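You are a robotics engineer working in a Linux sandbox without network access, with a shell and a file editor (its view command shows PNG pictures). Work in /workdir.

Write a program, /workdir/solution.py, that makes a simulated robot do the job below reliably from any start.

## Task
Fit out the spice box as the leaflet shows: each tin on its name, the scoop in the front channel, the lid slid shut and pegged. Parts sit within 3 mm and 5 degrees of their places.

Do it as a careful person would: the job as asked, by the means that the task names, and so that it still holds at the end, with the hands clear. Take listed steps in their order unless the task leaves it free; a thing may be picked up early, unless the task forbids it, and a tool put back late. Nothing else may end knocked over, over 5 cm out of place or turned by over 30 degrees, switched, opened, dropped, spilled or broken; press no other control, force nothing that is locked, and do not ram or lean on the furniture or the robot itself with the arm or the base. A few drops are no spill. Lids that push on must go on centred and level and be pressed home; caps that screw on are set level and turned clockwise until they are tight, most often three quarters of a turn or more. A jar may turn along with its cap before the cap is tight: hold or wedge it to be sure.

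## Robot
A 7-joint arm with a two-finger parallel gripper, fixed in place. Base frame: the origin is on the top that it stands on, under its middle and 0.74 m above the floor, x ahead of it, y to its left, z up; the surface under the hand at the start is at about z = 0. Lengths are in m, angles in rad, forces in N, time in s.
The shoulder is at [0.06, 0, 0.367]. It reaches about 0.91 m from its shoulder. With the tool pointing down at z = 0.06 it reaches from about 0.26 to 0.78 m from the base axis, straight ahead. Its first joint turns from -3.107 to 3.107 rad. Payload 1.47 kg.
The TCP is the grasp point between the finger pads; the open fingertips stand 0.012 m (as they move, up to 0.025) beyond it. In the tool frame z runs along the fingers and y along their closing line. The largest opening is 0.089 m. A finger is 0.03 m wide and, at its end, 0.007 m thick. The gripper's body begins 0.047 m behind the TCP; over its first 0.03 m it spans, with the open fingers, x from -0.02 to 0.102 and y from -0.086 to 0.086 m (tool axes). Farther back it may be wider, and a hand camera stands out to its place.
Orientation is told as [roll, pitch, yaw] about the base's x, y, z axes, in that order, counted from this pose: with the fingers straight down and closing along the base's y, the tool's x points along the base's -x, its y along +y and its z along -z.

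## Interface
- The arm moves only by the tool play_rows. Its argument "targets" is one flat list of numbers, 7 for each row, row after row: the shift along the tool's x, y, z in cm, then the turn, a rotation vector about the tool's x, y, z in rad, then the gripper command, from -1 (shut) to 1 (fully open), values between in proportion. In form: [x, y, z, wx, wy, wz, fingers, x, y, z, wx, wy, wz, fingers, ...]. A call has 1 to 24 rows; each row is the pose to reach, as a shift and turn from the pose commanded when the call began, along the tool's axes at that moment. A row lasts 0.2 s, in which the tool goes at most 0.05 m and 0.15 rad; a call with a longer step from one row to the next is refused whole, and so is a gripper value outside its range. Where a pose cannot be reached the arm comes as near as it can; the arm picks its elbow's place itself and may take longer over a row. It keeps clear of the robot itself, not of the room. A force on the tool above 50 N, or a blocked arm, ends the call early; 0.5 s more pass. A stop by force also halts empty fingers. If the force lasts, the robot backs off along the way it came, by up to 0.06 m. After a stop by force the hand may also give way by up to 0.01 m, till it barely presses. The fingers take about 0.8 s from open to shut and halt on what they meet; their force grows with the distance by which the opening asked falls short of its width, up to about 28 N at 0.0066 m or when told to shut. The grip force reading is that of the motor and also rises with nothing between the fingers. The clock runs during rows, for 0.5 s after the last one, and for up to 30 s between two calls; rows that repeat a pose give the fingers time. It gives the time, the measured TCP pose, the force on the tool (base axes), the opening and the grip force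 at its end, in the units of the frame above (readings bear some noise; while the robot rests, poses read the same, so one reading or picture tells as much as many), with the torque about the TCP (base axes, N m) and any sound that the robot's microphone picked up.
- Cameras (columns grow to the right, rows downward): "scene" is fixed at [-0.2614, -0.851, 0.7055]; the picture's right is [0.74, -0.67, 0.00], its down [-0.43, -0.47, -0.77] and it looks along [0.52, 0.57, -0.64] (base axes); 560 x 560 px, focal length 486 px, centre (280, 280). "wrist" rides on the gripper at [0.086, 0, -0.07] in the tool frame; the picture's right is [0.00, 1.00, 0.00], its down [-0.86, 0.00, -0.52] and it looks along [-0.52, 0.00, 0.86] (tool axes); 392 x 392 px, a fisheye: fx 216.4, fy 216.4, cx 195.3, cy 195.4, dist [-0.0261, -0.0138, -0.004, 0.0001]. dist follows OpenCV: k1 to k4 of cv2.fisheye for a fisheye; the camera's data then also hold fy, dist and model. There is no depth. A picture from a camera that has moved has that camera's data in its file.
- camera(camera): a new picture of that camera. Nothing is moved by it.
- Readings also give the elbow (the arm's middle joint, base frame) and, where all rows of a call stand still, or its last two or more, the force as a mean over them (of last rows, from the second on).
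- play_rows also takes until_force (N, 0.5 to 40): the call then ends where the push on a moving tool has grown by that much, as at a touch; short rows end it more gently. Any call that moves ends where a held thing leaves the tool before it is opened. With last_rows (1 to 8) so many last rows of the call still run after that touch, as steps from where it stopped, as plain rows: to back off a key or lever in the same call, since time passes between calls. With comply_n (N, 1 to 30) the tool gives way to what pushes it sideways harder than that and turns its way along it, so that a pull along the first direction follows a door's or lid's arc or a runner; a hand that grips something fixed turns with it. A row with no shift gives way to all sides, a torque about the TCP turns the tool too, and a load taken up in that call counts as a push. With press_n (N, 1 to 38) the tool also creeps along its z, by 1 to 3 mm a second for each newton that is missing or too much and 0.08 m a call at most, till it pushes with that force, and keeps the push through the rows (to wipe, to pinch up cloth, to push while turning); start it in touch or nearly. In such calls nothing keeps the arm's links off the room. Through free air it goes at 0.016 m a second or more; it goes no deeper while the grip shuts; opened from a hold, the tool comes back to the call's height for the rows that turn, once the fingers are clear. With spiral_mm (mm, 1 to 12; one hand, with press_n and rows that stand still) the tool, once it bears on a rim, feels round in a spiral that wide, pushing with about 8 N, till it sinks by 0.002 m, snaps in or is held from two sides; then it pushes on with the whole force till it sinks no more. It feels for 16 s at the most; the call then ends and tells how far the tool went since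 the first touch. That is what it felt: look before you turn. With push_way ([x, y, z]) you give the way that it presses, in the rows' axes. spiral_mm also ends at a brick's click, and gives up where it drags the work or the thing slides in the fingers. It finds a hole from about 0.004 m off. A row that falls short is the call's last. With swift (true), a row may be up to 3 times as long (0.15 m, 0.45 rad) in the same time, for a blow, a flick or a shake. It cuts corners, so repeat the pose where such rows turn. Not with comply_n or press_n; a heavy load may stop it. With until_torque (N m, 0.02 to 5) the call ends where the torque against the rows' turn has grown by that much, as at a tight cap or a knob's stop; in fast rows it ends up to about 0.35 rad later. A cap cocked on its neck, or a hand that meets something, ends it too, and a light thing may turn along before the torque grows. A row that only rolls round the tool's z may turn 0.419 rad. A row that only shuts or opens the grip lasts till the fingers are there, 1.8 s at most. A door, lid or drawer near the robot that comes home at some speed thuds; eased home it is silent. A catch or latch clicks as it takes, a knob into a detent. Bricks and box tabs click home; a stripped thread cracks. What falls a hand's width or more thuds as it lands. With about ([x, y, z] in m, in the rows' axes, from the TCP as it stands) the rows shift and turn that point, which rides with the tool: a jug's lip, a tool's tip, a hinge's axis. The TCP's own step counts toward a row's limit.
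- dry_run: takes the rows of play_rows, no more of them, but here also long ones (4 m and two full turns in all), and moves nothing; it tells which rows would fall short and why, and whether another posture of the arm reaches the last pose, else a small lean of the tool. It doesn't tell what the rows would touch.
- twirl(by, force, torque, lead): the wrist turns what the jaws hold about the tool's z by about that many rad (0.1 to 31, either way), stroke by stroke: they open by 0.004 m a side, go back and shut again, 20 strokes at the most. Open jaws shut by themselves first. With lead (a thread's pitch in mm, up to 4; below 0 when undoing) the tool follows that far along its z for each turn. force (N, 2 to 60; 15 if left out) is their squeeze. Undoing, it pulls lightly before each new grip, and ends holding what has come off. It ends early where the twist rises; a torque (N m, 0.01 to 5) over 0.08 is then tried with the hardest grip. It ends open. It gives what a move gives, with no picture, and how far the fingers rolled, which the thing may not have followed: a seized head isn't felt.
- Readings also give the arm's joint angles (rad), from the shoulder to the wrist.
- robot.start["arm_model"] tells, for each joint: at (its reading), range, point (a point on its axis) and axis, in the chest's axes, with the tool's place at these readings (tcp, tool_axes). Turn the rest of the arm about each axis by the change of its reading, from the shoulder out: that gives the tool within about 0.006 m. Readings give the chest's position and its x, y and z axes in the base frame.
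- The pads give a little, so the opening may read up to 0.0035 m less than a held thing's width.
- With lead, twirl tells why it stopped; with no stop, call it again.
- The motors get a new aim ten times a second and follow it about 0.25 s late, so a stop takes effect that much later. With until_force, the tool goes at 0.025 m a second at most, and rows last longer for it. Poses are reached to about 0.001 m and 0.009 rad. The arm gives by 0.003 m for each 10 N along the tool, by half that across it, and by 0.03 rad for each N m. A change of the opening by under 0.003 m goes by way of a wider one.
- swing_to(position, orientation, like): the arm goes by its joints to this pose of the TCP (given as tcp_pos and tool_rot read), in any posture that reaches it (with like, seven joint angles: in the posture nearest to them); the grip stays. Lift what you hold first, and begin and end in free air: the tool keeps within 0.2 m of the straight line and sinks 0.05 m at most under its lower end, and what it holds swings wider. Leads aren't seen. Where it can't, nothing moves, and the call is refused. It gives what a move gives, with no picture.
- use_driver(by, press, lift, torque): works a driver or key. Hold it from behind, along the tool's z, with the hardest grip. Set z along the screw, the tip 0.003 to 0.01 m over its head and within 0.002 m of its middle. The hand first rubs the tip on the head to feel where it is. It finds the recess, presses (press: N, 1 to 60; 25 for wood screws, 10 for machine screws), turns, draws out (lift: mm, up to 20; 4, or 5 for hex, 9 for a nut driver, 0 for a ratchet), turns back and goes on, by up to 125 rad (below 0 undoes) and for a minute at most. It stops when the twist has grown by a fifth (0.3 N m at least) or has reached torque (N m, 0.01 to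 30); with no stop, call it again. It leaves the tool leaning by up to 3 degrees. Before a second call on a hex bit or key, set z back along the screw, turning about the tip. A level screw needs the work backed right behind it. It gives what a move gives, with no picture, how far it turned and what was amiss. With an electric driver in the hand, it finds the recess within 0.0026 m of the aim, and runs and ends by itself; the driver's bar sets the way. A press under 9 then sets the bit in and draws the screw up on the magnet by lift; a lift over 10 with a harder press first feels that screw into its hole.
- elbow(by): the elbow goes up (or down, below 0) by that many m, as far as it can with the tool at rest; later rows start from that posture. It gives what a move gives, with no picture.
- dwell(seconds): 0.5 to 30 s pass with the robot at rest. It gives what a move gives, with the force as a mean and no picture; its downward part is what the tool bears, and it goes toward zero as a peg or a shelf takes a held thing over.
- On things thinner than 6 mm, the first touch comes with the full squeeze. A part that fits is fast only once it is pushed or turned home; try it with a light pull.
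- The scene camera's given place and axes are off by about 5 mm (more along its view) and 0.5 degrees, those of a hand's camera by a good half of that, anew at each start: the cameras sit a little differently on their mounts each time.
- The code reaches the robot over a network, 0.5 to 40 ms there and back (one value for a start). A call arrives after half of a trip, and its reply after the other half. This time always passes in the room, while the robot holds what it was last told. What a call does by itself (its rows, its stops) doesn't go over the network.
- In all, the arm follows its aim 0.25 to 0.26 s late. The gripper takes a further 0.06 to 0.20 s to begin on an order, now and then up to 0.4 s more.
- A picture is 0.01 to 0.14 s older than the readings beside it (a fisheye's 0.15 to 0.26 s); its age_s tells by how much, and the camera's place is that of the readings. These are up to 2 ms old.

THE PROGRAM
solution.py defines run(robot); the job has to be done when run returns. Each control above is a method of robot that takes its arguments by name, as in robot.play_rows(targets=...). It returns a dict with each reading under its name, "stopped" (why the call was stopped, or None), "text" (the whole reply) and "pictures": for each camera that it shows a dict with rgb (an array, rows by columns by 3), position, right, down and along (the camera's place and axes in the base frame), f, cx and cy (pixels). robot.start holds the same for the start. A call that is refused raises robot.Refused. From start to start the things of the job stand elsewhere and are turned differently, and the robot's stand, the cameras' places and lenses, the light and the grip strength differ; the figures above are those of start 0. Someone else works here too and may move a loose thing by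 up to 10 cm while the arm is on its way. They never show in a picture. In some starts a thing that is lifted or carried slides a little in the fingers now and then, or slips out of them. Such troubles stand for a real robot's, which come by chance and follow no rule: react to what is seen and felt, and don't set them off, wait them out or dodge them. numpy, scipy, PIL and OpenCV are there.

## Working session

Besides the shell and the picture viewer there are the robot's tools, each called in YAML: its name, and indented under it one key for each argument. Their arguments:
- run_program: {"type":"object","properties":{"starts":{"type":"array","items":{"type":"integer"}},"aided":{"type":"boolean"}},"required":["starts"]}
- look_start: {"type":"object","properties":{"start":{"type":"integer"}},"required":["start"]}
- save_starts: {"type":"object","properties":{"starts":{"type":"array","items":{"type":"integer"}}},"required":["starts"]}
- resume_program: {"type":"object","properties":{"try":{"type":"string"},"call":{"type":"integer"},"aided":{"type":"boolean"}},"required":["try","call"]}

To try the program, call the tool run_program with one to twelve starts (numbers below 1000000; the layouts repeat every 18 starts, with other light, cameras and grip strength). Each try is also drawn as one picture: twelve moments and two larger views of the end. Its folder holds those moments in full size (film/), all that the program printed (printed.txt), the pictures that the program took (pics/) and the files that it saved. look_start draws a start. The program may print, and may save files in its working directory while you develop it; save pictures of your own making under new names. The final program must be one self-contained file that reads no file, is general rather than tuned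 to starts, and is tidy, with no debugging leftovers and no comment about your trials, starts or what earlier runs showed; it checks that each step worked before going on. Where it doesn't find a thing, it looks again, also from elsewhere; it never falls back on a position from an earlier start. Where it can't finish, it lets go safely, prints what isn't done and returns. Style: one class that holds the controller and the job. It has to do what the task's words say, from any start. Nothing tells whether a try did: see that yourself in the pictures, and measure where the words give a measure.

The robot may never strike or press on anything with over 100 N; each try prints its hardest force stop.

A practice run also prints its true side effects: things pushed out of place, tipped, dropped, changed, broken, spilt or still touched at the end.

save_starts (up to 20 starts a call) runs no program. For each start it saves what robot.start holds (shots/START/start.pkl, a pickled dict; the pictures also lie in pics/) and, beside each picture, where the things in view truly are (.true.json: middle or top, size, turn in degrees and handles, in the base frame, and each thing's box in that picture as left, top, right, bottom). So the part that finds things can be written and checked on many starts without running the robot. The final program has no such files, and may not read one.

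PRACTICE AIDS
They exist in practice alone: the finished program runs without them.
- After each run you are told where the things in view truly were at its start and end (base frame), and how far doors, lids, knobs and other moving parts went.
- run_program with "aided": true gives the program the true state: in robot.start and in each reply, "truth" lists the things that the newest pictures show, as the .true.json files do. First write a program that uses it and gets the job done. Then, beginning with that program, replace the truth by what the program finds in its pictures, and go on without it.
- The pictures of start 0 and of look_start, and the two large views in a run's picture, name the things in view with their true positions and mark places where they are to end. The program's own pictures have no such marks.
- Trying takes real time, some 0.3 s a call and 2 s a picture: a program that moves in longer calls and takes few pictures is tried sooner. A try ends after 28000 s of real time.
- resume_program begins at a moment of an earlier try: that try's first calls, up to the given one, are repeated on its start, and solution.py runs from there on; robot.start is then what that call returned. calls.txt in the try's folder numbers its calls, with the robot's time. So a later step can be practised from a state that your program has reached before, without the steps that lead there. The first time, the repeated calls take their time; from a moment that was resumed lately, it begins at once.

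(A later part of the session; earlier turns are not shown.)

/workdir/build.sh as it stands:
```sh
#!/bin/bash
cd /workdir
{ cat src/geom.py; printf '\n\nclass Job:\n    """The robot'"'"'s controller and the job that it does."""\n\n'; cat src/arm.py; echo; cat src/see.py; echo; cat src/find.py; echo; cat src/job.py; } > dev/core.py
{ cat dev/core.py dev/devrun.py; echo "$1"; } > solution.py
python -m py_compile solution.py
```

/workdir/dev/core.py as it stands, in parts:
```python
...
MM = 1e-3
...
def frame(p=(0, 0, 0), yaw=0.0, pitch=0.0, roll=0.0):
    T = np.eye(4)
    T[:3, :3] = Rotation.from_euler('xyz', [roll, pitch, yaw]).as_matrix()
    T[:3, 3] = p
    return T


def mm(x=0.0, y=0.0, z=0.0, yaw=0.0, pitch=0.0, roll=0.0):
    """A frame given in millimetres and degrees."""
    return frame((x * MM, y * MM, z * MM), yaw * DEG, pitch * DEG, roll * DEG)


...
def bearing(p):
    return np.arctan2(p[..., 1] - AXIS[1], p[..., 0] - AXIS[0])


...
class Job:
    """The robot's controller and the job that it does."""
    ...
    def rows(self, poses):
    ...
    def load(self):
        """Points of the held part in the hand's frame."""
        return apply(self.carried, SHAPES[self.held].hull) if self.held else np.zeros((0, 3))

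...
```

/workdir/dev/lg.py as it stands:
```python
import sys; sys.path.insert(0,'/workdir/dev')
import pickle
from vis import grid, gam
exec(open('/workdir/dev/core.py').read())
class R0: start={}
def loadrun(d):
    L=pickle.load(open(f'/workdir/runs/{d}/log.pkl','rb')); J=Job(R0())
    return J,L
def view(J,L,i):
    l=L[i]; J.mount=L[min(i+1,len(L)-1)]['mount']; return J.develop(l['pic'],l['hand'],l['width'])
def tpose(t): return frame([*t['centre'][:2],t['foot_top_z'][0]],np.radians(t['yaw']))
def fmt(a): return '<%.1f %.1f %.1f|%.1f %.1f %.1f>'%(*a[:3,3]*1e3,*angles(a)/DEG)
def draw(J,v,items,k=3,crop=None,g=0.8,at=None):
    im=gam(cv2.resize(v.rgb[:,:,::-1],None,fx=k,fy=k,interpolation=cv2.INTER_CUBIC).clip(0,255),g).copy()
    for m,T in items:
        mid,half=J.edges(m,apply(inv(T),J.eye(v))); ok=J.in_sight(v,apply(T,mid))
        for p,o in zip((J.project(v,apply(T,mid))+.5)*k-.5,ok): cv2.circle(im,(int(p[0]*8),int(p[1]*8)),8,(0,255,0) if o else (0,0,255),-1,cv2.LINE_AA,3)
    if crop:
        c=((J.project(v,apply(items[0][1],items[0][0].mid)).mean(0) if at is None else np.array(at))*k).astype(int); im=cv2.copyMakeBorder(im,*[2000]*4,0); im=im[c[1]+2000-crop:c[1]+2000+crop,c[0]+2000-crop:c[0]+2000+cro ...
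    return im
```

```bash
cd /workdir; python dev/fin.py 060
```

```text
060_start103 t 1184 lon(1,-1|-1) sho(0,0|-1) sho(0,-1|0) tur(1,1|0) chi(2,1|1) cum(0,0|-1) kok(0,0|1) sal(-1,0|-2) cor(1,0|0) sco(0,1|0) lid(1,0|0)
       419 c310 v30 TROUBLE the fingers did not close on the chilli
      1020 c780 v81 TROUBLE the fingers met something on their way to the peg
      1074 c821 v86 TROUBLE the fingers met something on their way to the peg
      1128 c865 v91 TROUBLE the fingers met something on their way to the peg
060_start107 t 977 lon(-1,0|0) sho(0,0|1) sho(-1,0|1) tur(0,0|1) chi(-1,0|1) cum(0,1|0) kok(2,0|0) sal(0,0|0) cor(0,1|0) sco(1,1|1) lid(0,-1|0)
       798 c596 v58 TROUBLE the arm did not get to [ 0.23  -0.047  0.106]: it fell short
060_start108 t 1558 lon(-1,0|0) sho(-1,-1|0) sho(0,-1|0) tur(0,-2|2) chi(0,-2|0) cum(-1,-1|1) kok(-1,0|-3) sal(0,-1|0) cor(-1,1|0) sco(0,-1|0) lid(0,0|0)
       483 c337 v38 TROUBLE the fingers did not close on the kokum
       778 c515 v66 hook <160.8 -22.6 53.6|180.0 -42.0 0.0> <160.4 -22.7 53.4|-180.0 -41.9 0.0> q [ 2.3 -0.4 -2.5  2.8 -0.5  0.8  0.3]
       792 c530 v66 unwound [-0.92 -0.5  -0.02  2.42 -0.01  1.23  0.01]
       870 c564 v73 TROUBLE the fingers did not close on the scoop
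       880 c576 v73 unwound [-0.93 -0.5  -0.01  2.41 -0.    1.23  0.  ]
       967 c622 v78 hook <162.1 -22.8 53.6|180.0 -42.0 0.0> <162.6 -22.5 54.4|179.9 -41.8 0.3> q [-0.3  0.3  0.2  2.8 -0.2  0.7  0.1]
       977 c637 v78 unwound [-0.93 -0.5  -0.01  2.41 -0.01  1.23  0.  ]
      1034 c721 v82 hook <158.0 -23.0 48.0|180.0 -36.0 0.0> <158.0 -23.0 48.2|179.9 -35.9 -0.1> q [-0.4  0.3  0.2  2.9 -0.3  0.6  0.1]
      1045 c736 v82 unwound [-0.92 -0.5  -0.02  2.42 -0.01  1.23  0.01]
      1143 c838 v92 hook <158.4 -22.6 48.2|180.0 -30.0 0.0> <158.7 -22.7 48.0|-179.9 -30.2 -0.4> q [ 0.   0.2 -0.1  3.  -0.1  0.5 -0. ]
      1157 c853 v92 unwound [-0.93 -0.5  -0.02  2.41 -0.    1.23  0.  ]
      1247 c957 v102 hook <202.3 -18.9 41.0|180.0 -15.0 0.0> <201.9 -18.6 40.6|-180.0 -15.3 0.2>
      1286 c978 v107 STOP stopped in row 3: the arm was blocked (arm near the robot's body); the commanded pose is now the measured one <275.7 5.8 78.2|90.1
      1286 c978 v107 TROUBLE the hand did not get to [0.275 0.006 0.066]: stopped in row 3: the arm was blocked (arm near the robot's body); the commanded p
```

```bash
cd /workdir; awk '$1>=975 && $1<=1175' runs/060_start103/notes.txt | cut -c1-330 | awk '/UNREACH/{n++; if(n>3)next} !/UNREACH/{n=0} {print}' | head -50
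```

```text
 985 c746 v78 spot peg 0.52 <259.2 -99.5 10.0|0.0 0.0 0.0>
 985 c747 v78 UNREACH <259.2 -99.5 58.0|80.0 0.0 0.0> (5, "would fall short: row 1, 2, 3, 4, 5 (row 1: the arm would meet the robot's body; short by 0.031 m and 0.244 rad; another posture of the arm reaches the last pose)")
 985 c748 v78 UNREACH <259.2 -99.5 58.0|60.0 0.0 0.0> (5, "would fall short: row 1, 2, 3, 4, 5 (row 1: the arm would meet the robot's body; short by 0.027 m and 0.052 rad; another posture of the arm reaches the last pose)")
 985 c749 v78 UNREACH <259.2 -99.5 58.0|100.0 0.0 0.0> (6, "would fall short: row 2, 3, 4, 5, 6 (row 2: the arm would meet the robot's body; short by 0.029 m and 0.384 rad; another posture of the arm reaches the last pose)")
1001 c765 v81 spot peg 0.53 <257.8 -98.1 10.0|0.0 0.0 0.0>
1001 c766 v81 UNREACH <257.8 -98.1 58.0|-160.0 0.0 0.0> (4, "would fall short: row 1, 2, 3, 4 (row 1: the arm would meet the robot's body; short by 0.029 m and 0.052 rad; another posture of the arm reaches the last pose)")
1001 c767 v81 UNREACH <257.8 -98.1 58.0|-140.0 0.0 0.0> (5, "would fall short: row 1, 2, 3, 4, 5 (row 1: the arm would meet the robot's body; short by 0.024 m and 0.279 rad; another posture of the arm reaches the last pose)")
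1001 c768 v81 UNREACH <257.8 -98.1 58.0|180.0 0.0 0.0> (5, "would fall short: row 1, 2, 3, 4, 5 (row 1: the arm would meet the robot's body; short by 0.02 m and 0.349 rad; another posture of the arm reaches the last pose)")
1001 c773 v81 regrasp 1.8 <4.5 7.8 40.7|-120.0 -40.0 0.0> 0.014 0.026
1020 c780 v81 TROUBLE the fingers met something on their way to the peg
1020 c780 v81 POINT 11
1037 c792 v83 guess peg 0.42 <257.8 -98.1 10.0|0.0 0.0 0.0>
1037 c792 v83 guess peg 0.11 <329.8 -113.1 10.0|0.0 0.0 0.0>
1055 c804 v86 spot peg 0.52 <258.0 -98.0 10.0|0.0 0.0 0.0>
1055 c805 v86 UNREACH <258.0 -98.0 58.0|-160.0 0.0 0.0> (4, "would fall short: row 1, 2, 3, 4 (row 1: the arm would meet the robot's body; short by 0.029 m and 0.07 rad; another posture of the arm reaches the last pose)")
1055 c806 v86 UNREACH <258.0 -98.0 58.0|-140.0 0.0 0.0> (5, "would fall short: row 1, 2, 3, 4, 5 (row 1: the arm would meet the robot's body; short by 0.024 m and 0.279 rad; another posture of the arm reaches the last pose)")
1055 c807 v86 UNREACH <258.0 -98.0 58.0|180.0 0.0 0.0> (5, "would fall short: row 1, 2, 3, 4, 5 (row 1: the arm would meet the robot's body; short by 0.024 m and 0.419 rad; another posture of the arm reaches the last pose)")
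1055 c812 v86 regrasp 1.8 <-2.3 8.7 40.7|-75.0 -40.0 0.0> 0.014 0.026
1055 c813 v86 UNREACH <255.7 -89.3 50.7|-75.0 -40.0 0.0> (7, "would fall short: row 1, 2, 3 (row 1: the arm would meet the robot's body; short by 0.012 m and 0.314 rad; another posture of the arm reaches the last pose)")
1055 c813 v86 regrasp 1.8 <9.0 0.0 40.7|180.0 -40.0 0.0> 0.014 0.026
1074 c821 v86 TROUBLE the fingers met something on their way to the peg
1074 c821 v86 POINT 11
1090 c834 v88 guess peg 0.36 <255.0 -98.0 10.0|0.0 0.0 0.0>
1090 c834 v88 guess peg 0.13 <336.0 -119.0 10.0|0.0 0.0 0.0>
1104 c844 v91 spot peg 0.54 <257.8 -97.8 10.0|0.0 0.0 0.0>
1104 c845 v91 UNREACH <257.8 -97.8 58.0|-160.0 0.0 0.0> (5, "would fall short: row 1, 2, 3, 4, 5 (row 1: the arm would meet the robot's body; short by 0.024 m and 0.07 rad; another posture of the arm reaches the last pose)")
1104 c846 v91 UNREACH <257.8 -97.8 58.0|-140.0 0.0 0.0> (5, "would fall short: row 1, 2, 3, 4, 5 (row 1: the arm would meet the robot's body; short by 0.025 m and 0.279 rad; another posture of the arm reaches the last pose)")
1104 c847 v91 UNREACH <257.8 -97.8 58.0|180.0 0.0 0.0> (5, "would fall short: row 1, 2, 3, 4, 5 (row 1: the arm would meet the robot's body; short by 0.021 m and 0.332 rad; another posture of the arm reaches the last pose)")
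1104 c852 v91 regrasp 1.8 <-2.3 8.7 40.7|-75.0 -40.0 0.0> 0.014 0.026
1104 c853 v91 UNREACH <255.5 -89.1 50.7|-75.0 -40.0 0.0> (7, "would fall short: row 1, 2, 3 (row 1: the arm would meet the robot's body; short by 0.01 m and 0.244 rad; another posture of the arm reaches the last pose)")
1104 c853 v91 regrasp 1.8 <7.8 4.5 40.7|-150.0 -40.0 0.0> 0.014 0.026
1128 c865 v91 TROUBLE the fingers met something on their way to the peg
1128 c865 v91 POINT 11
1145 c878 v93 guess peg 0.4 <257.8 -97.8 10.0|0.0 0.0 0.0>
1145 c878 v93 guess peg 0.11 <332.8 -112.8 10.0|0.0 0.0 0.0>
1160 c888 v96 spot peg 0.5 <257.6 -97.7 10.0|0.0 0.0 0.0>
1160 c889 v96 take peg 0.0 <257.6 -97.7 58.0|-160.0 0.0 0.0>
1164 c893 v97 spot peg 0.53 <257.9 -97.9 10.0|0.0 0.0 0.0>
1174 c899 v97 grip peg 0.014 <0.5 0.3 -0.7|-0.4 -0.1 0.4> False
```

```bash
cd /workdir; awk '$1>=690 && $1<=1290' runs/060_start108/notes.txt | grep -v regrasp | cut -c1-300 | awk '/UNREACH/{n++; if(n>2)next} !/UNREACH/{n=0} {print}' | head -70
```

```text
 692 c476 v61 truth [ 0.3 -0.4 -0.3] tilt 0 exp 0 w 13.9
 692 c476 v61 hold coriander 0.67 <0.2 -0.7 -0.5|0.0 -0.6 -1.0> 0.7 <0.0 -0.7 -0.8|0.0 -1.3 -1.0>
 704 c482 v61 down coriander <0.1 0.4 -0.4|-0.2 0.1 -0.1>
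 710 c489 v62 seated coriander 0.93 0.59 <-0.5 1.7 0.3|0.5 0.0 0.0>
 710 c489 v62 POINT 9
 710 c489 v62 guess scoop 0.47 <163.0 -23.8 10.0|-88.0 0.0 0.0>
 710 c489 v62 guess scoop 0.36 <370.0 -306.3 10.0|88.0 0.0 0.0>
 720 c493 v63 spot scoop 0.84 <166.3 -21.3 16.0|-86.3 0.0 0.0>
 731 c503 v66 spot scoop 0.43 <165.2 -22.4 28.0|-84.2 0.0 -180.0>
 731 c503 v66 inspect scoop 0.43 <165.2 -22.4 28.0|-84.2 0.0 -180.0>
 778 c515 v66 hook <160.8 -22.6 53.6|180.0 -42.0 0.0> <160.4 -22.7 53.4|-180.0 -41.9 0.0> q [ 2.3 -0.4 -2.5  2.8 -0.5  0.8  0.3]
 792 c530 v66 unwound [-0.92 -0.5  -0.02  2.42 -0.01  1.23  0.01]
 797 c533 v67 guess scoop 0.51 <169.2 -22.4 22.0|-84.0 0.0 180.0>
 797 c533 v67 guess scoop 0.34 <142.2 40.8 20.4|-88.0 0.0 90.0>
 811 c542 v70 spot scoop 0.44 <171.0 -21.3 16.0|-84.3 0.0 0.0>
 811 c542 v70 inspect scoop 0.44 <171.0 -21.3 16.0|-84.3 0.0 0.0>
 834 c552 v73 spot scoop 0.36 <179.8 -4.0 26.4|94.4 0.0 -90.0>
 834 c552 v73 inspect scoop 0.53 <176.6 -8.5 41.0|-92.2 22.5 -179.9>
 870 c564 v73 grip scoop 0.0002 <0.3 0.0 -0.6|0.2 -0.0 -0.2> False q [ 0.4  0.6 -0.   2.6 -0.2  1.   1.5]
 870 c564 v73 TROUBLE the fingers did not close on the scoop
 870 c564 v73 POINT 9
 880 c576 v73 unwound [-0.93 -0.5  -0.01  2.41 -0.    1.23  0.  ]
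 887 c584 v75 guess scoop 0.43 <173.6 -23.1 20.4|-80.0 0.0 90.0>
 887 c584 v75 guess scoop 0.33 <143.7 42.0 20.4|-88.0 0.0 90.0>
 899 c593 v78 spot scoop 0.51 <168.4 -22.6 16.0|-75.8 0.0 0.0>
 899 c594 v78 UNREACH <178.9 -22.6 44.9|90.9 -27.2 27.2> (7, "would fall short: row 5, 6, 7 (row 5: the arm would meet the robot's body; short by 0.011 m and 0.0 rad; no clear posture reaches the last pose from here; it does with the tool turned by [0.0, 0.471, 0.244] rad about the base axes)")
 899 c595 v78 UNREACH <178.9 -22.6 44.9|-89.1 27.2 -27.2> (6, "would fall short: row 4, 5, 6 (row 4: the arm would meet the robot's body; short by 0.008 m and 0.0 rad; no clear posture reaches the last pose from here; it does with the tool turned by [0.0, 0.471, 0.244] rad about the base axes)")
 967 c622 v78 hook <162.1 -22.8 53.6|180.0 -42.0 0.0> <162.6 -22.5 54.4|179.9 -41.8 0.3> q [-0.3  0.3  0.2  2.8 -0.2  0.7  0.1]
 977 c637 v78 unwound [-0.93 -0.5  -0.01  2.41 -0.01  1.23  0.  ]
 982 c640 v79 guess scoop 0.51 <169.4 -25.6 22.0|-76.0 0.0 -180.0>
 982 c640 v79 guess scoop 0.36 <142.5 40.6 20.4|-88.0 0.0 90.0>
 996 c649 v82 spot scoop 0.53 <173.4 -22.7 16.0|-76.0 0.0 0.0>
 996 c650 v82 UNREACH <180.8 -10.2 44.9|90.8 -27.2 27.2> (7, "would fall short: row 5, 6, 7 (row 5: the arm would meet the robot's body; short by 0.007 m and 0.0 rad; no clear posture reaches the last pose from here; it does with the tool turned by [0.0, 0.471, 0.244] rad about the base axes)")
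 996 c651 v82 UNREACH <182.8 -18.6 44.6|95.6 -18.2 25.4> (7, "would fall short: row 5, 6, 7 (row 5: the arm would meet the robot's body; short by 0.004 m and 0.0 rad; no clear posture reaches the last pose from here; it does with the tool turned by [-0.052, 0.489, 0.157] rad about the base axes)")
1034 c721 v82 hook <158.0 -23.0 48.0|180.0 -36.0 0.0> <158.0 -23.0 48.2|179.9 -35.9 -0.1> q [-0.4  0.3  0.2  2.9 -0.3  0.6  0.1]
1045 c736 v82 unwound [-0.92 -0.5  -0.02  2.42 -0.01  1.23  0.01]
1050 c739 v83 guess scoop 0.54 <174.4 -22.7 22.0|-76.0 0.0 -180.0>
1050 c739 v83 guess scoop 0.35 <141.4 46.5 20.4|-88.0 0.0 90.0>
1063 c748 v86 spot scoop 0.39 <176.9 -22.2 16.0|-75.1 0.0 0.0>
1063 c748 v86 inspect scoop 0.42 <181.1 -23.0 33.2|-69.6 -6.7 -90.2>
1087 c759 v89 spot scoop 0.24 <124.8 49.0 12.0|-88.8 0.0 180.0>
1087 c759 v89 inspect scoop 0.37 <177.1 7.6 43.3|93.5 -28.2 179.9>
1112 c769 v92 spot scoop 0.53 <176.9 -22.4 16.0|-74.9 0.0 0.0>
1112 c770 v92 UNREACH <182.8 -5.5 44.6|96.6 -18.2 25.4> (8, "would fall short: row 7, 8 (row 7: the arm would meet the robot's body; short by 0.024 m and 0.0 rad; no clear posture reaches the last pose from here; it does with the tool turned by [-0.052, 0.489, 0.157] rad about the base axes)")
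1112 c771 v92 UNREACH <183.7 -13.2 42.2|101.0 -9.1 24.3> (7, "would fall short: row 6, 7 (row 6: the arm would meet the robot's body; short by 0.024 m and 0.0 rad; no clear posture reaches the last pose from here; it does with the tool turned by [-0.105, 0.506, 0.087] rad about the base axes)")
1143 c838 v92 hook <158.4 -22.6 48.2|180.0 -30.0 0.0> <158.7 -22.7 48.0|-179.9 -30.2 -0.4> q [ 0.   0.2 -0.1  3.  -0.1  0.5 -0. ]
1157 c853 v92 unwound [-0.93 -0.5  -0.02  2.41 -0.    1.23  0.  ]
1162 c856 v93 guess scoop 0.68 <225.9 -19.4 22.0|-92.0 0.0 -180.0>
1162 c856 v93 guess scoop 0.35 <211.2 -48.0 20.4|-104.0 0.0 -90.0>
1175 c865 v96 spot scoop 0.48 <222.4 -18.7 10.0|-89.5 0.0 0.0>
1175 c865 v96 inspect scoop 0.48 <222.4 -18.7 10.0|-89.5 0.0 0.0>
1196 c874 v99 spot scoop 0.5 <222.4 -18.6 10.0|-89.8 0.0 0.0>
1196 c874 v99 inspect scoop 0.5 <222.4 -18.6 10.0|-89.8 0.0 0.0>
1218 c883 v102 spot scoop 0.45 <222.6 -18.6 10.0|-89.5 0.0 0.0>
1218 c883 v102 inspect scoop 0.45 <222.6 -18.6 10.0|-89.5 0.0 0.0>
1218 c884 v102 UNREACH <222.3 6.4 38.5|90.2 0.0 0.0> (8, "would fall short: row 4, 5, 6, 7, 8 (row 4: the arm would meet the robot's body; short by 0.011 m and 0.576 rad; no clear posture reaches the last pose from here; it does with the tool turned by [-0.192, 0.192, 0.0] rad about the base axes)")
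1218 c885 v102 UNREACH <222.3 -7.6 37.0|90.2 0.0 0.0> (8, "would fall short: row 4, 5, 6, 7, 8 (row 4: the arm would meet the robot's body; short by 0.01 m and 0.576 rad; no clear posture reaches the last pose from here; it does with the tool turned by [-0.192, 0.192, 0.0] rad about the base axes)")
1247 c957 v102 hook <202.3 -18.9 41.0|180.0 -15.0 0.0> <201.9 -18.6 40.6|-180.0 -15.3 0.2>
1262 c963 v103 guess scoop 0.71 <277.4 -21.6 22.0|-92.0 0.0 -180.0>
1262 c963 v103 guess scoop 0.4 <376.4 26.2 20.4|-88.0 0.0 -90.0>
1273 c972 v106 spot scoop 0.53 <277.2 -18.5 16.0|-90.6 0.0 0.0>
1273 c973 v106 take scoop 0.1 <277.4 6.5 44.5|89.4 0.0 0.0>
1283 c977 v107 spot scoop 0.57 <274.9 -18.7 16.0|-89.6 0.0 0.0>
1286 c978 v107 STOP stopped in row 3: the arm was blocked (arm near the robot's body); the commanded pose is now the measured one <275.7 5.8 78.2|90.1 0.1 -0.2>
1286 c978 v107 TROUBLE the hand did not get to [0.275 0.006 0.066]: stopped in row 3: the arm was blocked (arm near the robot's body); the commanded pose is now the measured one
1286 c978 v107 POINT 9
```

```bash
cd /workdir; python - <<'E'
import pickle,numpy as np
np.set_printoptions(precision=2,suppress=True,linewidth=200)
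for r,rng in (('060_start103',list(range(60,99))),('060_start107',range(56,63)),('060_start108',range(102,115))):
    L=pickle.load(open(f'runs/{r}/log.pkl','rb'))
    print(r)
    for i in rng:
        l=L[i];H=l['hand']; print(i,int(l['t']),np.round(H[:3,3]*1e3),'yaw %.0f'%np.degrees(np.arctan2(H[1,0],H[0,0])),np.array(l['q']))
E
python - <<'E'
import pickle,glob
f=glob.glob('/workdir/shots/*/start.pkl')[0]
s=pickle.load(open(f,'rb'))
import pprint; pprint.pprint(s['arm_model'],width=200,compact=True)
E
```

```text
060_start103
60 802 [218. 573. 105.] yaw -93 [ 0.9   0.78  0.48  1.68 -0.47  0.79  0.07]
61 827 [272. 295. 132.] yaw -85 [-0.51  0.11  1.42  2.78  0.34  0.17 -1.09]
62 852 [275. 217. 151.] yaw -86 [-1.59  0.24  2.31  2.82 -0.36  0.52 -0.6 ]
63 860 [299.  -9. 188.] yaw -72 [-2.83  0.64  2.71  3.   -0.38  0.77 -1.65]
64 865 [272.  36. 106.] yaw -93 [-2.67  0.27  2.66  3.13 -0.46  0.28 -1.07]
65 887 [344.  87. 110.] yaw -86 [-2.25  0.03  2.53  2.87 -0.05  0.3  -1.31]
66 906 [339. 143.  95.] yaw -86 [-2.1  -0.11  2.62  2.78 -0.02  0.29 -1.11]
67 911 [338. 163.  93.] yaw -85 [-2.06 -0.14  2.65  2.75  0.03  0.3  -1.1 ]
68 915 [337. 165.  93.] yaw -85 [-2.05 -0.14  2.64  2.75  0.04  0.3  -1.1 ]
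69 921 [335. 186.  94.] yaw -85 [-2.01 -0.16  2.66  2.71  0.07  0.32 -1.07]
70 927 [330. 248.  95.] yaw -85 [-1.91 -0.24  2.71  2.59  0.14  0.38 -0.99]
71 932 [328. 263.  94.] yaw -85 [-1.89 -0.27  2.72  2.55  0.16  0.39 -0.97]
72 938 [328. 279.  94.] yaw -85 [-1.79 -0.31  2.66  2.5   0.22  0.43 -0.98]
73 946 [334. 218. 191.] yaw -85 [-1.82  0.2   2.47  2.65 -0.2   0.66 -0.84]
74 953 [335.  26. 259.] yaw 128 [-2.79  0.64  2.88  2.79 -0.19  0.98  1.16]
75 960 [337.  -2. 260.] yaw -123 [-2.94  0.62  2.94  2.78 -0.14  0.98 -0.89]
76 965 [302. 536. 262.] yaw -170 [-1.57 -0.51  2.62  1.62  0.28  1.09  0.8 ]
77 971 [328. 526. 259.] yaw -61 [-1.61 -0.52  2.6   1.61  0.3   1.09 -1.16]
78 985 [293. -57. 150.] yaw 54 [-2.91  0.49  2.5   3.03 -0.53  0.58  2.3 ]
79 991 [228. -85. 172.] yaw 153 [-3.03  0.69  2.44  3.   -0.5   1.    0.38]
80 995 [ 272. -112.  141.] yaw 103 [-3.04  0.47  2.35  3.02 -0.65  0.55  1.28]
81 1000 [ 277. -102.  140.] yaw -157 [-3.01  0.46  2.37  3.02 -0.63  0.55 -0.43]
82 1030 [297. 226. 221.] yaw -120 [-1.88  0.37  2.62  2.69 -0.26  0.78 -0.09]
83 1037 [ 247. -158.  238.] yaw -100 [-3.04  1.    2.33  2.87 -0.71  1.19 -1.51]
84 1045 [228. -84. 170.] yaw 154 [-3.02  0.69  2.43  3.   -0.51  0.99  0.38]
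85 1049 [ 272. -112.  140.] yaw 103 [-3.05  0.46  2.37  3.02 -0.64  0.55  1.27]
86 1054 [ 277. -101.  140.] yaw -156 [-2.99  0.46  2.35  3.02 -0.63  0.55 -0.43]
87 1084 [269. 279. 220.] yaw -180 [-1.67  0.28  2.59  2.63 -0.21  0.76  1.09]
88 1090 [ 244. -121.  241.] yaw -180 [-3.02  0.76  2.48  2.79 -0.44  1.25 -0.15]
89 1095 [228. -85. 170.] yaw 153 [-3.04  0.68  2.43  2.99 -0.5   0.99  0.37]
90 1099 [ 270. -112.  140.] yaw 104 [-3.05  0.47  2.36  3.03 -0.65  0.56  1.25]
91 1103 [ 278. -102.  140.] yaw -156 [-2.98  0.46  2.35  3.02 -0.65  0.56 -0.42]
92 1139 [276. 248. 221.] yaw -150 [ 0.46 -0.34  0.41  2.69  0.2   0.77  0.17]
93 1144 [ 241. -157.  240.] yaw -110 [-0.51 -0.77 -0.22  2.92 -0.18  0.98 -1.79]
94 1151 [229. -83. 171.] yaw 154 [-0.69 -0.58  0.28  3.01  0.2   0.91 -0.15]
95 1155 [ 273. -112.  139.] yaw 104 [-0.84 -0.39  0.49  3.04  0.4   0.48  0.59]
96 1160 [ 277. -101.  141.] yaw -157 [-0.55 -0.39  0.15  3.05  0.12  0.48 -0.92]
97 1164 [257. -97. 119.] yaw -160 [-0.56 -0.33  0.15  3.12  0.13  0.35 -0.89]
98 1184 [333. 200. 140.] yaw -85 [ 0.16 -0.04  0.47  2.72  0.03  0.45 -1.04]
060_start107
56 754 [247. 238. 133.] yaw -99 [ 0.22 -0.19  0.83  2.92  1.05  0.26 -1.36]
57 779 [238. 163. 150.] yaw -99 [ 0.45 -0.45  0.39  3.04  0.33  0.54 -0.88]
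58 789 [260. -11. 190.] yaw 90 [-0.47 -0.62  0.43  2.95  0.32  1.01  1.23]
59 805 [301. 149. 220.] yaw -89 [ 1.03 -0.56 -0.51  2.83 -0.36  0.84 -0.77]
60 816 [262. -10. 191.] yaw 90 [ 0.13 -0.59 -0.25  2.95 -0.11  0.98  1.58]
61 826 [234. -26. 106.] yaw -104 [ 0.46 -0.39 -0.61  3.15 -0.98  0.6  -0.54]
62 852 [273.  23. 112.] yaw -114 [ 0.69 -0.21 -0.52  2.98 -0.6   0.58 -0.42]
060_start108
102 1218 [262. -13. 140.] yaw -138 [-0.22 -0.36  0.17  3.    0.12  0.72 -0.89]
103 1262 [254. -24. 241.] yaw 180 [-0.47 -0.77  0.35  2.88  0.24  1.23 -0.34]
104 1265 [247. -19. 170.] yaw 174 [-0.46 -0.61  0.45  3.01  0.3   0.93 -0.23]
105 1268 [298. -35. 140.] yaw 124 [-0.64 -0.42  0.66  3.03  0.53  0.52  0.48]
106 1273 [299. -14. 140.] yaw -136 [-0.3  -0.39  0.33  3.05  0.27  0.47 -1.  ]
107 1283 [277.   6. 104.] yaw 89 [-0.32 -0.25  0.54  3.12  0.52  0.27  1.28]
108 1291 [ 283. -245.  220.] yaw 90 [-0.92 -0.3   0.09  2.69  0.04  0.75  0.71]
109 1297 [297.  37. 240.] yaw 70 [-0.11 -0.78  0.28  2.92  0.24  0.99  1.88]
110 1304 [247. -16. 170.] yaw 175 [ 0.12 -0.58 -0.26  3.02 -0.17  0.91  0.13]
111 1307 [299. -32. 140.] yaw 125 [-0.06 -0.37 -0.11  3.05 -0.07  0.46  0.87]
112 1312 [299. -10. 140.] yaw -135 [ 0.26 -0.39 -0.41  3.05 -0.33  0.48 -0.61]
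113 1322 [277.   6.  98.] yaw 88 [-0.05 -0.2   0.12  3.13  0.15  0.21  1.53]
114 1344 [ 226. -287.  133.] yaw 90 [-0.13  0.16 -0.94  2.55  0.35  0.75  0.2 ]
{'at': [1.59401, -0.1878, 0.08517, 2.36946, 0.01937, 0.95941, -1.4755],
 'axis': [[0.0, 0.0, 1.0], [-0.9997, -0.0231, 0.0], [0.0043, -0.1866, 0.9824], [-0.9942, -0.1065, -0.0159], [-0.0782, 0.8151, -0.5741], [-0.9954, -0.0955, 0.0], [0.0, -0.0001, -1.0]],
 'point': [[0.06, 0.0, 0.0], [0.06, 0.0, 0.0], [0.0613, -0.0547, 0.2879], [0.0556, -0.0034, 0.2977], [0.0231, 0.3199, 0.1645], [0.0231, 0.3199, 0.1645], [0.0158, 0.3955, 0.0675]],
 'range': [[-3.05433, 3.05433], [-2.02458, 2.05949], [-3.05433, 3.05433], [-0.05236, 3.15905], [-3.05433, 3.05433], [-1.65806, 3.10669], [-3.05433, 3.05433]],
 'slides': [False, False, False, False, False, False, False],
 'tcp': [0.0158, 0.3955, -0.0823],
 'tool_axes': [[-1.0, -0.0003, 0.0], [-0.0003, 1.0, -0.0001], [0.0, -0.0001, -1.0]]}
```

```bash
cd /workdir; sed -n 1,110p src/see.py
```

```text
    # ---------------------------------------------------------------- pictures

    @staticmethod
    def develop(picture, hand, width):
        """A picture with its camera's frame and a map for each paint."""
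        rgb = picture['rgb'].astype(np.float32)
        log = np.log(cv2.GaussianBlur(rgb, (0, 0), 0.6) + 6)
        hue = np.stack([log[..., 0] - log[..., 1], log[..., 1] - log[..., 2], log.mean(2)], 2)
        hue -= np.median(hue[350:385, 120:270], axis=(0, 1))
        apart = (hue[:, :, None] - np.array(list(PAINTS.values()), np.float32)) / (0.06, 0.12, 0.45)
        label = (apart ** 2).sum(3).argmin(2)
        gx, gy = (cv2.Sobel(log, -1, *way) / 8 for way in ((1, 0), (0, 1)))
        grain = np.dstack([(gx ** 2 - gy ** 2).sum(2), (2 * gx * gy).sum(2)]) / ((gx ** 2 + gy ** 2).sum(2, keepdims=True) + 0.08 ** 2)
        camera = np.eye(4)
        u, _, v = np.linalg.svd(np.array([picture['right'], picture['down'], picture['along']]).T)
        camera[:3, :3], camera[:3, 3] = u @ v, picture['position']
        return SimpleNamespace(
            rgb=rgb, hue=hue, grain=cv2.GaussianBlur(grain, (0, 0), 0.8), camera=camera, hand=hand, width=width, dist=picture['dist'],
            focal=np.array([picture['f'], picture.get('fy', picture['f'])]), centre=np.array([picture['cx'], picture['cy']]),
            paint={name: cv2.GaussianBlur((label == k).astype(np.float32), (0, 0), 0.6) for k, name in enumerate(PAINTS)})

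    def eye(self, view):
        return (view.camera @ self.mount)[:3, 3]

    def project(self, view, points, mount=None):
        c = apply(inv(view.camera @ (self.mount if mount is None else mount)), points)
        r = np.hypot(c[..., 0], c[..., 1]) + 1e-9
        a = np.arctan2(r, c[..., 2])
        bent = a * np.polyval([*view.dist[::-1], 1], np.minimum(a, 1.3) ** 2)
        return view.centre + view.focal * c[..., :2] * (bent / r)[..., None]

    @staticmethod
    def sample(image, pixels, how=cv2.INTER_LINEAR):
        flat = pixels.reshape(len(pixels), -1, 2).astype(np.float32)
        values = cv2.remap(image, flat[..., 0], flat[..., 1], how)
        return values.reshape(pixels.shape[:-1] + image.shape[2:])

    @staticmethod
    def hidden(eye, points, blocks, drums=()):
        """Which points lie behind the blocks or drums, as seen from the eye."""
        ray = np.ascontiguousarray((points - eye).reshape(-1, 3).T)
        ray[np.abs(ray) < 1e-9] = 1e-9
        cuts = (np.reshape(blocks, (-1, 2, 3)) - eye)[..., None] / ray
        enter, leave = np.minimum(cuts[:, 0], cuts[:, 1]).max(1), np.maximum(cuts[:, 0], cuts[:, 1]).min(1)
        out = ((enter < leave) & (leave > 0) & (enter < 0.996)).any(0)
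        for r, z0, z1 in drums:
            a, b = (z0 - eye[2]) / ray[2], (z1 - eye[2]) / ray[2]
            level = ray[0] ** 2 + ray[1] ** 2
            nearest = -(eye[:2] @ ray[:2]) / level
            chord = np.sqrt(np.maximum(nearest ** 2 - (eye[:2] @ eye[:2] - (0.96 * r) ** 2) / level, 0))
            enter, leave = np.maximum(np.minimum(a, b), nearest - chord), np.minimum(np.maximum(a, b), nearest + chord)
            out |= (enter < leave) & (leave > 0) & (enter < 0.996)
        return out.reshape(points.shape[:-1])

    def in_sight(self, view, points, others=()):
        """Which points are in the picture and not behind the hand, the robot's plate or the other things."""
        eye, pixels = self.eye(view), self.project(view, points)
        seen = (np.abs(pixels - 195.5).max(-1) < 190) & (np.linalg.norm(pixels - 195.5, axis=-1) < 208)
        w = view.width / 2
        hand = [((-0.017, w + 0.0003, -0.03), (0.017, w + 0.012, 0.06)), ((-0.017, -w - 0.012, -0.03), (0.017, -w - 0.0003, 0.06)),
                ((-0.018, w + 0.003, -0.002), (0.018, w + 0.025, 0.06)), ((-0.018, -w - 0.025, -0.002), (0.018, -w - 0.003, 0.06)),
                ((-0.03, -0.09, 0.04), (0.03, 0.09, 0.2))]
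        for T, blocks, drums in [(view.hand, np.array(hand), ()), (np.eye(4), [PLATE], ())] + [(T, s.blocks, s.drums) for s, T in others]:
            seen &= ~self.hidden(local(T, eye), local(T, points), blocks, drums)
        return seen

    def backed(self, view, points, others):
        """Which points are seen against one of the other things, so that their paint tells nothing."""
        eye, out = self.eye(view), np.zeros(points.shape[:-1], bool)
        for model, T in others:
            out |= self.hidden(local(T, eye), local(T, eye + 2 * (points - eye)), model.blocks, model.drums)
        return out

    def edges(self, model, eye):
        """Middles and half spans of the edge pieces that the thing turns to an eye, in its own frame."""
        sight = (eye - model.middle) / np.linalg.norm(eye - model.middle)
        shown = model.normals @ sight >= 0.62 * np.abs(model.normals).sum(1)
        mid, half = [model.mid[shown]], [model.half[shown]]
        for r, z0, z1 in model.drums:
            if np.hypot(*eye[:2]) > 1.2 * r + 0.3 * abs(eye[2] - z1):
                for side in (-1, 1):
                    a = np.arctan2(eye[1], eye[0]) + side * np.arccos(r / np.hypot(*eye[:2]))
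                    mid.append(lattice([r * np.cos(a)], [r * np.sin(a)], np.linspace(z0, z1, 7)[1::2]))
                    half.append(np.tile((0, 0, (z1 - z0) / 7), (3, 1)))
        mid, half = np.vstack(mid), np.vstack(half)
        free = ~self.hidden(eye, mid, model.blocks, model.drums)
        return mid[free], half[free]

    def beside(self, model, points, eye):
        """Those of the points that an eye sees clear of the thing's outline."""
        body = grown(model, 0.0025)
        return points[~self.hidden(eye, eye + 2 * (points - eye), body.blocks, body.drums)]

    def trace(self, view, model, T, reach, others):
        """Look for the model's edges within reach pixels: points, pixels found, normals and weights."""
        mid, half = self.edges(model, local(T, self.eye(view)))
        span = apply(T, mid[:, None] + half[:, None] * np.linspace(-1, 1, 7)[:, None])
        line = self.project(view, span)
        along = line[:, -1] - line[:, 0]
        keep = self.in_sight(view, span[:, ::3], others).all(1) & (np.linalg.norm(along, axis=1) > 0.3)
        mid, line, along = mid[keep], line[keep], along[keep]
        if not len(mid):
            return mid, np.zeros((0, 2)), np.zeros((0, 2)), np.zeros(0)
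        normal = along[:, ::-1] * (-1, 1) / np.linalg.norm(along, axis=1)[:, None]
        s = np.arange(-reach - 1.75, reach + 1.76, 0.25)
        profile = self.sample(view.rgb, line[:, :, None] + normal[:, None, None] * s[:, None], cv2.INTER_CUBIC).mean(1)
        slope = 4 * np.linalg.norm(gaussian_filter1d(profile, 2.4, axis=1, order=1), axis=2)[:, 6:-6]
        before, at, after, s = slope[:, :-2], slope[:, 1:-1], slope[:, 2:], s[7:-7]
        merit = np.where((at >= before) & (at > after), np.sqrt(at) * np.exp(-0.5 * (s / reach) ** 2), 0)
        i, k = np.arange(len(mid)), merit.argmax(1)
```

```bash
cd /workdir; grep -n "def perch" -A6 src/geom.py; grep -n "def look_at" -A32 src/see.py src/find.py | cut -d- -f3- | head -60; grep -n "def survey" -A25 src/find.py | head -40; cat > solution.py <<'E'
import numpy as np
def run(robot):
    s=robot.start
    print(s['text'][:900])
    print({k:v for k,v in s.items() if k in('t','tcp_pos','tool_rot','joint angles','elbow','width','ft_force','stopped')})
    g=2*0/0.089-1
    for name,d in dict(up=(0,0,-3),x=(3,0,0),mx=(-3,0,0),y=(0,3,0),my=(0,-3,0),dn=(0,0,2),xu=(3,0,-3),mxu=(-3,0,-3),yu=(0,3,-3),myu=(0,-3,-3)).items():
        print(name,robot.dry_run(targets=[*map(float,d),0,0,0,-1])['text'][:260])
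    for name,d in dict(rx=(.15,0,0),mrx=(-.15,0,0),ry=(0,.15,0),mry=(0,-.15,0),rz=(0,0,.3),mrz=(0,0,-.3)).items():
        print(name,robot.dry_run(targets=[0,0,-3,*map(float,d),-1])['text'][:260])
    for by in (0.3,-0.05,-0.1,0.3):
        r=robot.elbow(by=by); print('elbow',by,r['joint angles'],r['elbow'],r['tcp_pos'],r['text'][:150])
        print(robot.dry_run(targets=[0,0,-3,0,0,0,-1,0,0,-8,0,0,0,-1])['text'][:260])
E
```

```text
110:def perch(way, out=0.33):
111-    """A point high over the table, at a bearing from the robot."""
112-    return np.array([AXIS[0] + out * np.cos(way), out * np.sin(way), 0.36])
113-
114-
115-def lattice(xs, ys, zs):
116-    return np.array([(x, y, z) for x in xs for y in ys for z in zs], float)
src/find.py:7:    def look_at(self, point, yaw, height, slant=10, aside=0.0):
        """A picture of a point, taken with the hand at a height and near a yaw; close to the robot the hand leans outward."""
        def stand(turn, lean):
            pivot = frame(point, bearing(point))
            T = frame((*point[:2], height), yaw + turn * DEG) @ frame((0.086 - (height + 0.07 - point[2]) * np.tan(slant * DEG), aside, 0))
            T = pivot @ mm(pitch=lean) @ inv(pivot) @ T
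            wrist = (T @ mm(z=250))[:3, 3]
            shift = (wrist[:2] - AXIS) * (np.clip(radius(wrist), 0.24, 0.68) / radius(wrist) - 1)
            T[:3, 3] = (*T[:2, 3] + shift, max(height, self.ceiling + 0.02))
            while self.collides(T, self.opening, self.room + [ROBOT], 0.02):
                T[2, 3] += 0.02
            return self.strain(T) + abs(turn) / 90 + lean / 15 + 25 * np.linalg.norm(shift) + 20 * T[2, 3], T

        self.opening = self.opening if self.held else OPEN
        self.travel(min((stand(*way) for way in product(range(-180, 180, 20), (0, 12, 24))), key=first)[1])
        return self.look()

    def survey(self, out=0.33):
        """Pictures of the whole table from high up; the arm starts on them with its elbow up and its joints unwound."""
        self.fingers(OPEN)
        self.go(frame((0, 0, max(0, 0.36 - self.hand[2, 3]))) @ self.hand)
        ways = np.array([60, 20, -20, -60]) * DEG * np.copysign(1, self.hand[1, 3])
        self.unwind(ways, out)
        views = []
        for way in ways:
            stand = frame(perch(way, out), way + np.pi, 0.45)
            if not self.collides(stand, OPEN, self.room, 0.005):
                self.travel(stand)
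                views.append(self.look())
        return views

    def ground(self, views, paints, z):
        """For a grid of places at a height: the most and the mean that the views show of some paints, 0.4 if unseen."""
24:    def survey(self, out=0.33):
25-        """Pictures of the whole table from high up; the arm starts on them with its elbow up and its joints unwound."""
26-        self.fingers(OPEN)
27-        self.go(frame((0, 0, max(0, 0.36 - self.hand[2, 3]))) @ self.hand)
28-        ways = np.array([60, 20, -20, -60]) * DEG * np.copysign(1, self.hand[1, 3])
29-        self.unwind(ways, out)
30-        views = []
31-        for way in ways:
32-            stand = frame(perch(way, out), way + np.pi, 0.45)
33-            if not self.collides(stand, OPEN, self.room, 0.005):
34-                self.travel(stand)
35-                views.append(self.look())
36-        return views
37-
38-    def ground(self, views, paints, z):
39-        """For a grid of places at a height: the most and the mean that the views show of some paints, 0.4 if unseen."""
40-        grid = np.stack(np.meshgrid(np.arange(-0.15, 0.9, 0.004), np.arange(-0.9, 0.9, 0.004), [z], indexing='ij'), -1)[:, :, 0]
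41-        seen = np.array([self.in_sight(v, grid, self.room) for v in views])
42-        shown = np.array([self.sample(sum(v.paint[p] for p in paints), self.project(v, grid)) for v in views]) * seen
43-        return grid, shown.max(0), (shown.sum(0) + 0.04) / (seen.sum(0) + 0.1)
44-
45-    @staticmethod
46-    def best_rectangle(grid, votes, centre, cell):
47-        """The frame of the rectangle round a centre that gathers the most votes, and its spans in mm; cell is in mm too."""
48-        def rectangle(yaw):
49-            T = frame(centre, yaw * DEG)
```

resume_program:
  try: "059_start103"
  call: 636

```text
start 103: the program ran to its end; ended at 844 s after 24 calls; force stops 0; side effects: sp lid is still touched; picture: runs/061_start103/film.png
truly, at the start (base frame, m): spice box middle [0.328, 0.28, 0.035], turned -86.0 degrees; long divider middle [0.408, 0.005, 0.032], turned -93.0 degrees; short divider middle [0.471, 0.072, 0.032], turned -93.0 degrees; short divider middle [0.464, -0.068, 0.032], turned -93.0 degrees; turmeric tin middle [0.304, 0.541, 0.033], turned -78.0 degrees; chilli tin middle [0.384, 0.435, 0.033], turned -29.0 degrees; cumin tin middle [0.31, 0.639, 0.033], turned 100.0 degrees; kokum tin middle [0.389, 0.534, 0.033], turned -105.0 degrees; salt tin middle [0.298, 0.459, 0.033], turned -69.0 degrees; coriander tin middle [0.395, 0.616, 0.033], turned -114.0 degrees; spice scoop middle [0.219, 0.547, 0.022], turned -94.0 degrees; sliding lid middle [0.272, 0.036, 0.024], turned -93.0 degrees; lid peg middle [0.258, -0.098, 0.029], turned -93.0 degrees; spice box leaflet middle [0.594, 0.441, 0.133], turned -87.0 degrees; tin board middle [0.314, 0.54, 0.008], turned -94.0 degrees; divider board middle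 [0.343, 0.008, 0.016], turned -93.0 degrees
truly, at the end (base frame, m): spice box middle [0.327, 0.279, 0.035], turned -86.0 degrees; long divider middle [0.344, 0.284, 0.032], turned -86.0 degrees; short divider middle [0.343, 0.312, 0.032], turned -176.0 degrees; short divider middle [0.347, 0.255, 0.032], turned 4.0 degrees; turmeric tin middle [0.369, 0.342, 0.033], turned -85.0 degrees; chilli tin middle [0.372, 0.285, 0.033], turned -86.0 degrees; cumin tin middle [0.377, 0.228, 0.033], turned -86.0 degrees; kokum tin middle [0.312, 0.338, 0.033], turned -85.0 degrees; salt tin middle [0.315, 0.283, 0.033], turned -86.0 degrees; coriander tin middle [0.32, 0.224, 0.033], turned -85.0 degrees; spice scoop middle [0.27, 0.279, 0.044], turned -86.0 degrees; sliding lid middle [0.272, 0.036, 0.041], turned -89.0 degrees; lid peg middle [0.258, -0.098, 0.029], turned -93.0 degrees; divider board middle [0.343, 0.008, 0.016], turned -93.0 degrees
.157 rad; another posture of the arm reaches the last pose)
mrx would fall short: row 1 (row 1: the arm would meet the robot's body; short by 0.029 m and 0.14 rad; another posture of the arm reaches the last pose)
ry would fall short: row 1 (row 1: the arm would meet the robot's body; short by 0.031 m and 0.157 rad; another posture of the arm reaches the last pose)
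mry would fall short: row 1 (row 1: the arm can't take that pose from this posture; short by 0.031 m and 0.157 rad; another posture of the arm reaches the last pose)
rz would fall short: row 1 (row 1: the arm would meet the robot's body; short by 0.03 m and 0.297 rad; another posture of the arm reaches the last pose)
mrz would fall short: row 1 (row 1: the arm would meet the robot's body; short by 0.03 m and 0.297 rad; another posture of the arm reaches the last pose)
elbow 0.3 [-1.97, -0.162, 2.505, 2.976, 1.318, 0.103, -2.292] [0.1225, 0.0705, 0.6473] [0.272, 0.0361, 0.0645] t: 841.8
tcp_pos: [0.272, 0.0361, 0.0645]
tool_rot: [0.005, 0.007, -1.627]
ft_force: [0.3, 0.1, -1.1]
ft_torque: [0.03, -0.02, 0.0]
width: 0.0206
fing
would fall short: row 1, 2 (row 1: the arm would meet the robot's body; short by 0.031 m and 0.0 rad; another posture of the arm reaches the last pose)
elbow -0.05 [-1.97, -0.162, 2.505, 2.976, 1.318, 0.103, -2.292] [0.1225, 0.0705, 0.6473] [0.272, 0.0361, 0.0645] t: 842.6
tcp_pos: [0.272, 0.0361, 0.0645]
tool_rot: [0.005, 0.007, -1.627]
ft_force: [0.2, -0.1, -1.3]
ft_torque: [0.0, -0.01, 0.01]
width: 0.0206
fin
would fall short: row 1, 2 (row 1: the arm would meet the robot's body; short by 0.031 m and 0.0 rad; another posture of the arm reaches the last pose)
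elbow -0.1 [-1.97, -0.162, 2.505, 2.976, 1.318, 0.103, -2.292] [0.1225, 0.0705, 0.6473] [0.272, 0.0361, 0.0645] t: 843.4
tcp_pos: [0.272, 0.0361, 0.0645]
tool_rot: [0.005, 0.007, -1.627]
ft_force: [0.3, 0.1, -1.2]
ft_torque: [0.0, -0.02, 0.03]
width: 0.0206
fing
would fall short: row 1, 2 (row 1: the arm would meet the robot's body; short by 0.031 m and 0.0 rad; another posture of the arm reaches the last pose)
elbow 0.3 [-1.97, -0.162, 2.505, 2.976, 1.318, 0.103, -2.292] [0.1225, 0.0705, 0.6473] [0.272, 0.0361, 0.0645] t: 844.2
tcp_pos: [0.272, 0.0361, 0.0645]
tool_rot: [0.005, 0.007, -1.627]
ft_force: [0.5, -0.1, -1.4]
ft_torque: [0.01, -0.02, 0.0]
width: 0.0206
fin
would fall short: row 1, 2 (row 1: the arm would meet the robot's body; short by 0.031 m and 0.0 rad; another posture of the arm reaches the last pose)
```

```bash
cd /workdir; cut -c1-220 runs/061_start103/printed.txt | head -30
```

```text
t: 840.7
tcp_pos: [0.2721, 0.0361, 0.0645]
tool_rot: [0.005, 0.007, -1.627]
ft_force: [0.4, 0.0, -0.8]
ft_torque: [0.01, -0.02, -0.01]
width: 0.0206
finger_force: 27.3
joint angles: [-1.97, -0.162, 2.505, 2.976, 1.318, 0.103, -2.292]
elbow: [0.1225, 0.0705, 0.6473]
out of reach, approached as far as the arm can: row 1 (row 1: the arm can't take that pose from this posture; short by 0.012 m and 0.0 rad)
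joints allow a turn about the tool's z of: [0.349, -1.047]
chest position: [0.0002, 0.0001, 0.367]
chest axes: [[1.0, 0.0, 0.0], [0.0, 1.0, 0.0], [0.0, 0.0, 1.0]]
{'stopped': None, 't': 840.7, 'tcp_pos': [0.2721, 0.0361, 0.0645], 'tool_rot': [0.005, 0.007, -1.627], 'ft_force': [0.4, 0.0, -0.8], 'width': 0.0206, 'joint angles': [-1.97, -0.162, 2.505, 2.976, 1.318, 0.103, -2.292], '
up would fall short: row 1 (row 1: the arm would meet the robot's body; short by 0.031 m and 0.0 rad; another posture of the arm reaches the last pose)
x every row is in reach
mx every row is in reach
y every row is in reach
my every row is in reach
dn every row is in reach
xu would fall short: row 1 (row 1: the arm would meet the robot's body; short by 0.043 m and 0.0 rad; another posture of the arm reaches the last pose)
mxu would fall short: row 1 (row 1: the arm would meet the robot's body; short by 0.043 m and 0.0 rad; another posture of the arm reaches the last pose)
yu would fall short: row 1 (row 1: the arm would meet the robot's body; short by 0.043 m and 0.0 rad; another posture of the arm reaches the last pose)
myu would fall short: row 1 (row 1: the arm would meet the robot's body; short by 0.043 m and 0.0 rad; another posture of the arm reaches the last pose)
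rx would fall short: row 1 (row 1: the arm can't take that pose from this posture; short by 0.031 m and 0.157 rad; another posture of the arm reaches the last pose)
mrx would fall short: row 1 (row 1: the arm would meet the robot's body; short by 0.029 m and 0.14 rad; another posture of the arm reaches the last pose)
ry would fall short: row 1 (row 1: the arm would meet the robot's body; short by 0.031 m and 0.157 rad; another posture of the arm reaches the last pose)
mry would fall short: row 1 (row 1: the arm can't take that pose from this posture; short by 0.031 m and 0.157 rad; another posture of the arm reaches the last pose)
rz would fall short: row 1 (row 1: the arm would meet the robot's body; short by 0.03 m and 0.297 rad; another posture of the arm reaches the last pose)
mrz would fall short: row 1 (row 1: the arm would meet the robot's body; short by 0.03 m and 0.297 rad; another posture of the arm reaches the last pose)
```

```bash
cd /workdir; ./build.sh >/dev/null; cp dev/core.py solution.py; cat >> solution.py <<'E'
def run(robot):
    J=Job(robot); J.opening=0.0; H=J.hand
    b=bearing(H[:3,3])
    def dr(P): return robot.dry_run(targets=J.rows(P))['text'][:110]
    for turn in (0,1,-1,1.6,-1.6):
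      for d in (0.01,0.02,0.04):
        A=frame(frame(yaw=b+turn)[:3,0]*d)@H
        print(turn,d,dr([A,mm(z=30)@A,mm(z=60)@A,mm(z=120)@A]))
    A=mm(z=-15)@H
    print('down up',dr([A,mm(z=30)@A,mm(z=60)@A,mm(z=120)@A]))
    for s in (0.5,1,2):
        print('down diag',s,dr([A]+[frame(frame(yaw=b)[:3,0]*z*s*MM)@mm(z=z)@A for z in (15,30,60)]))
E
```

```text
(no output)
```

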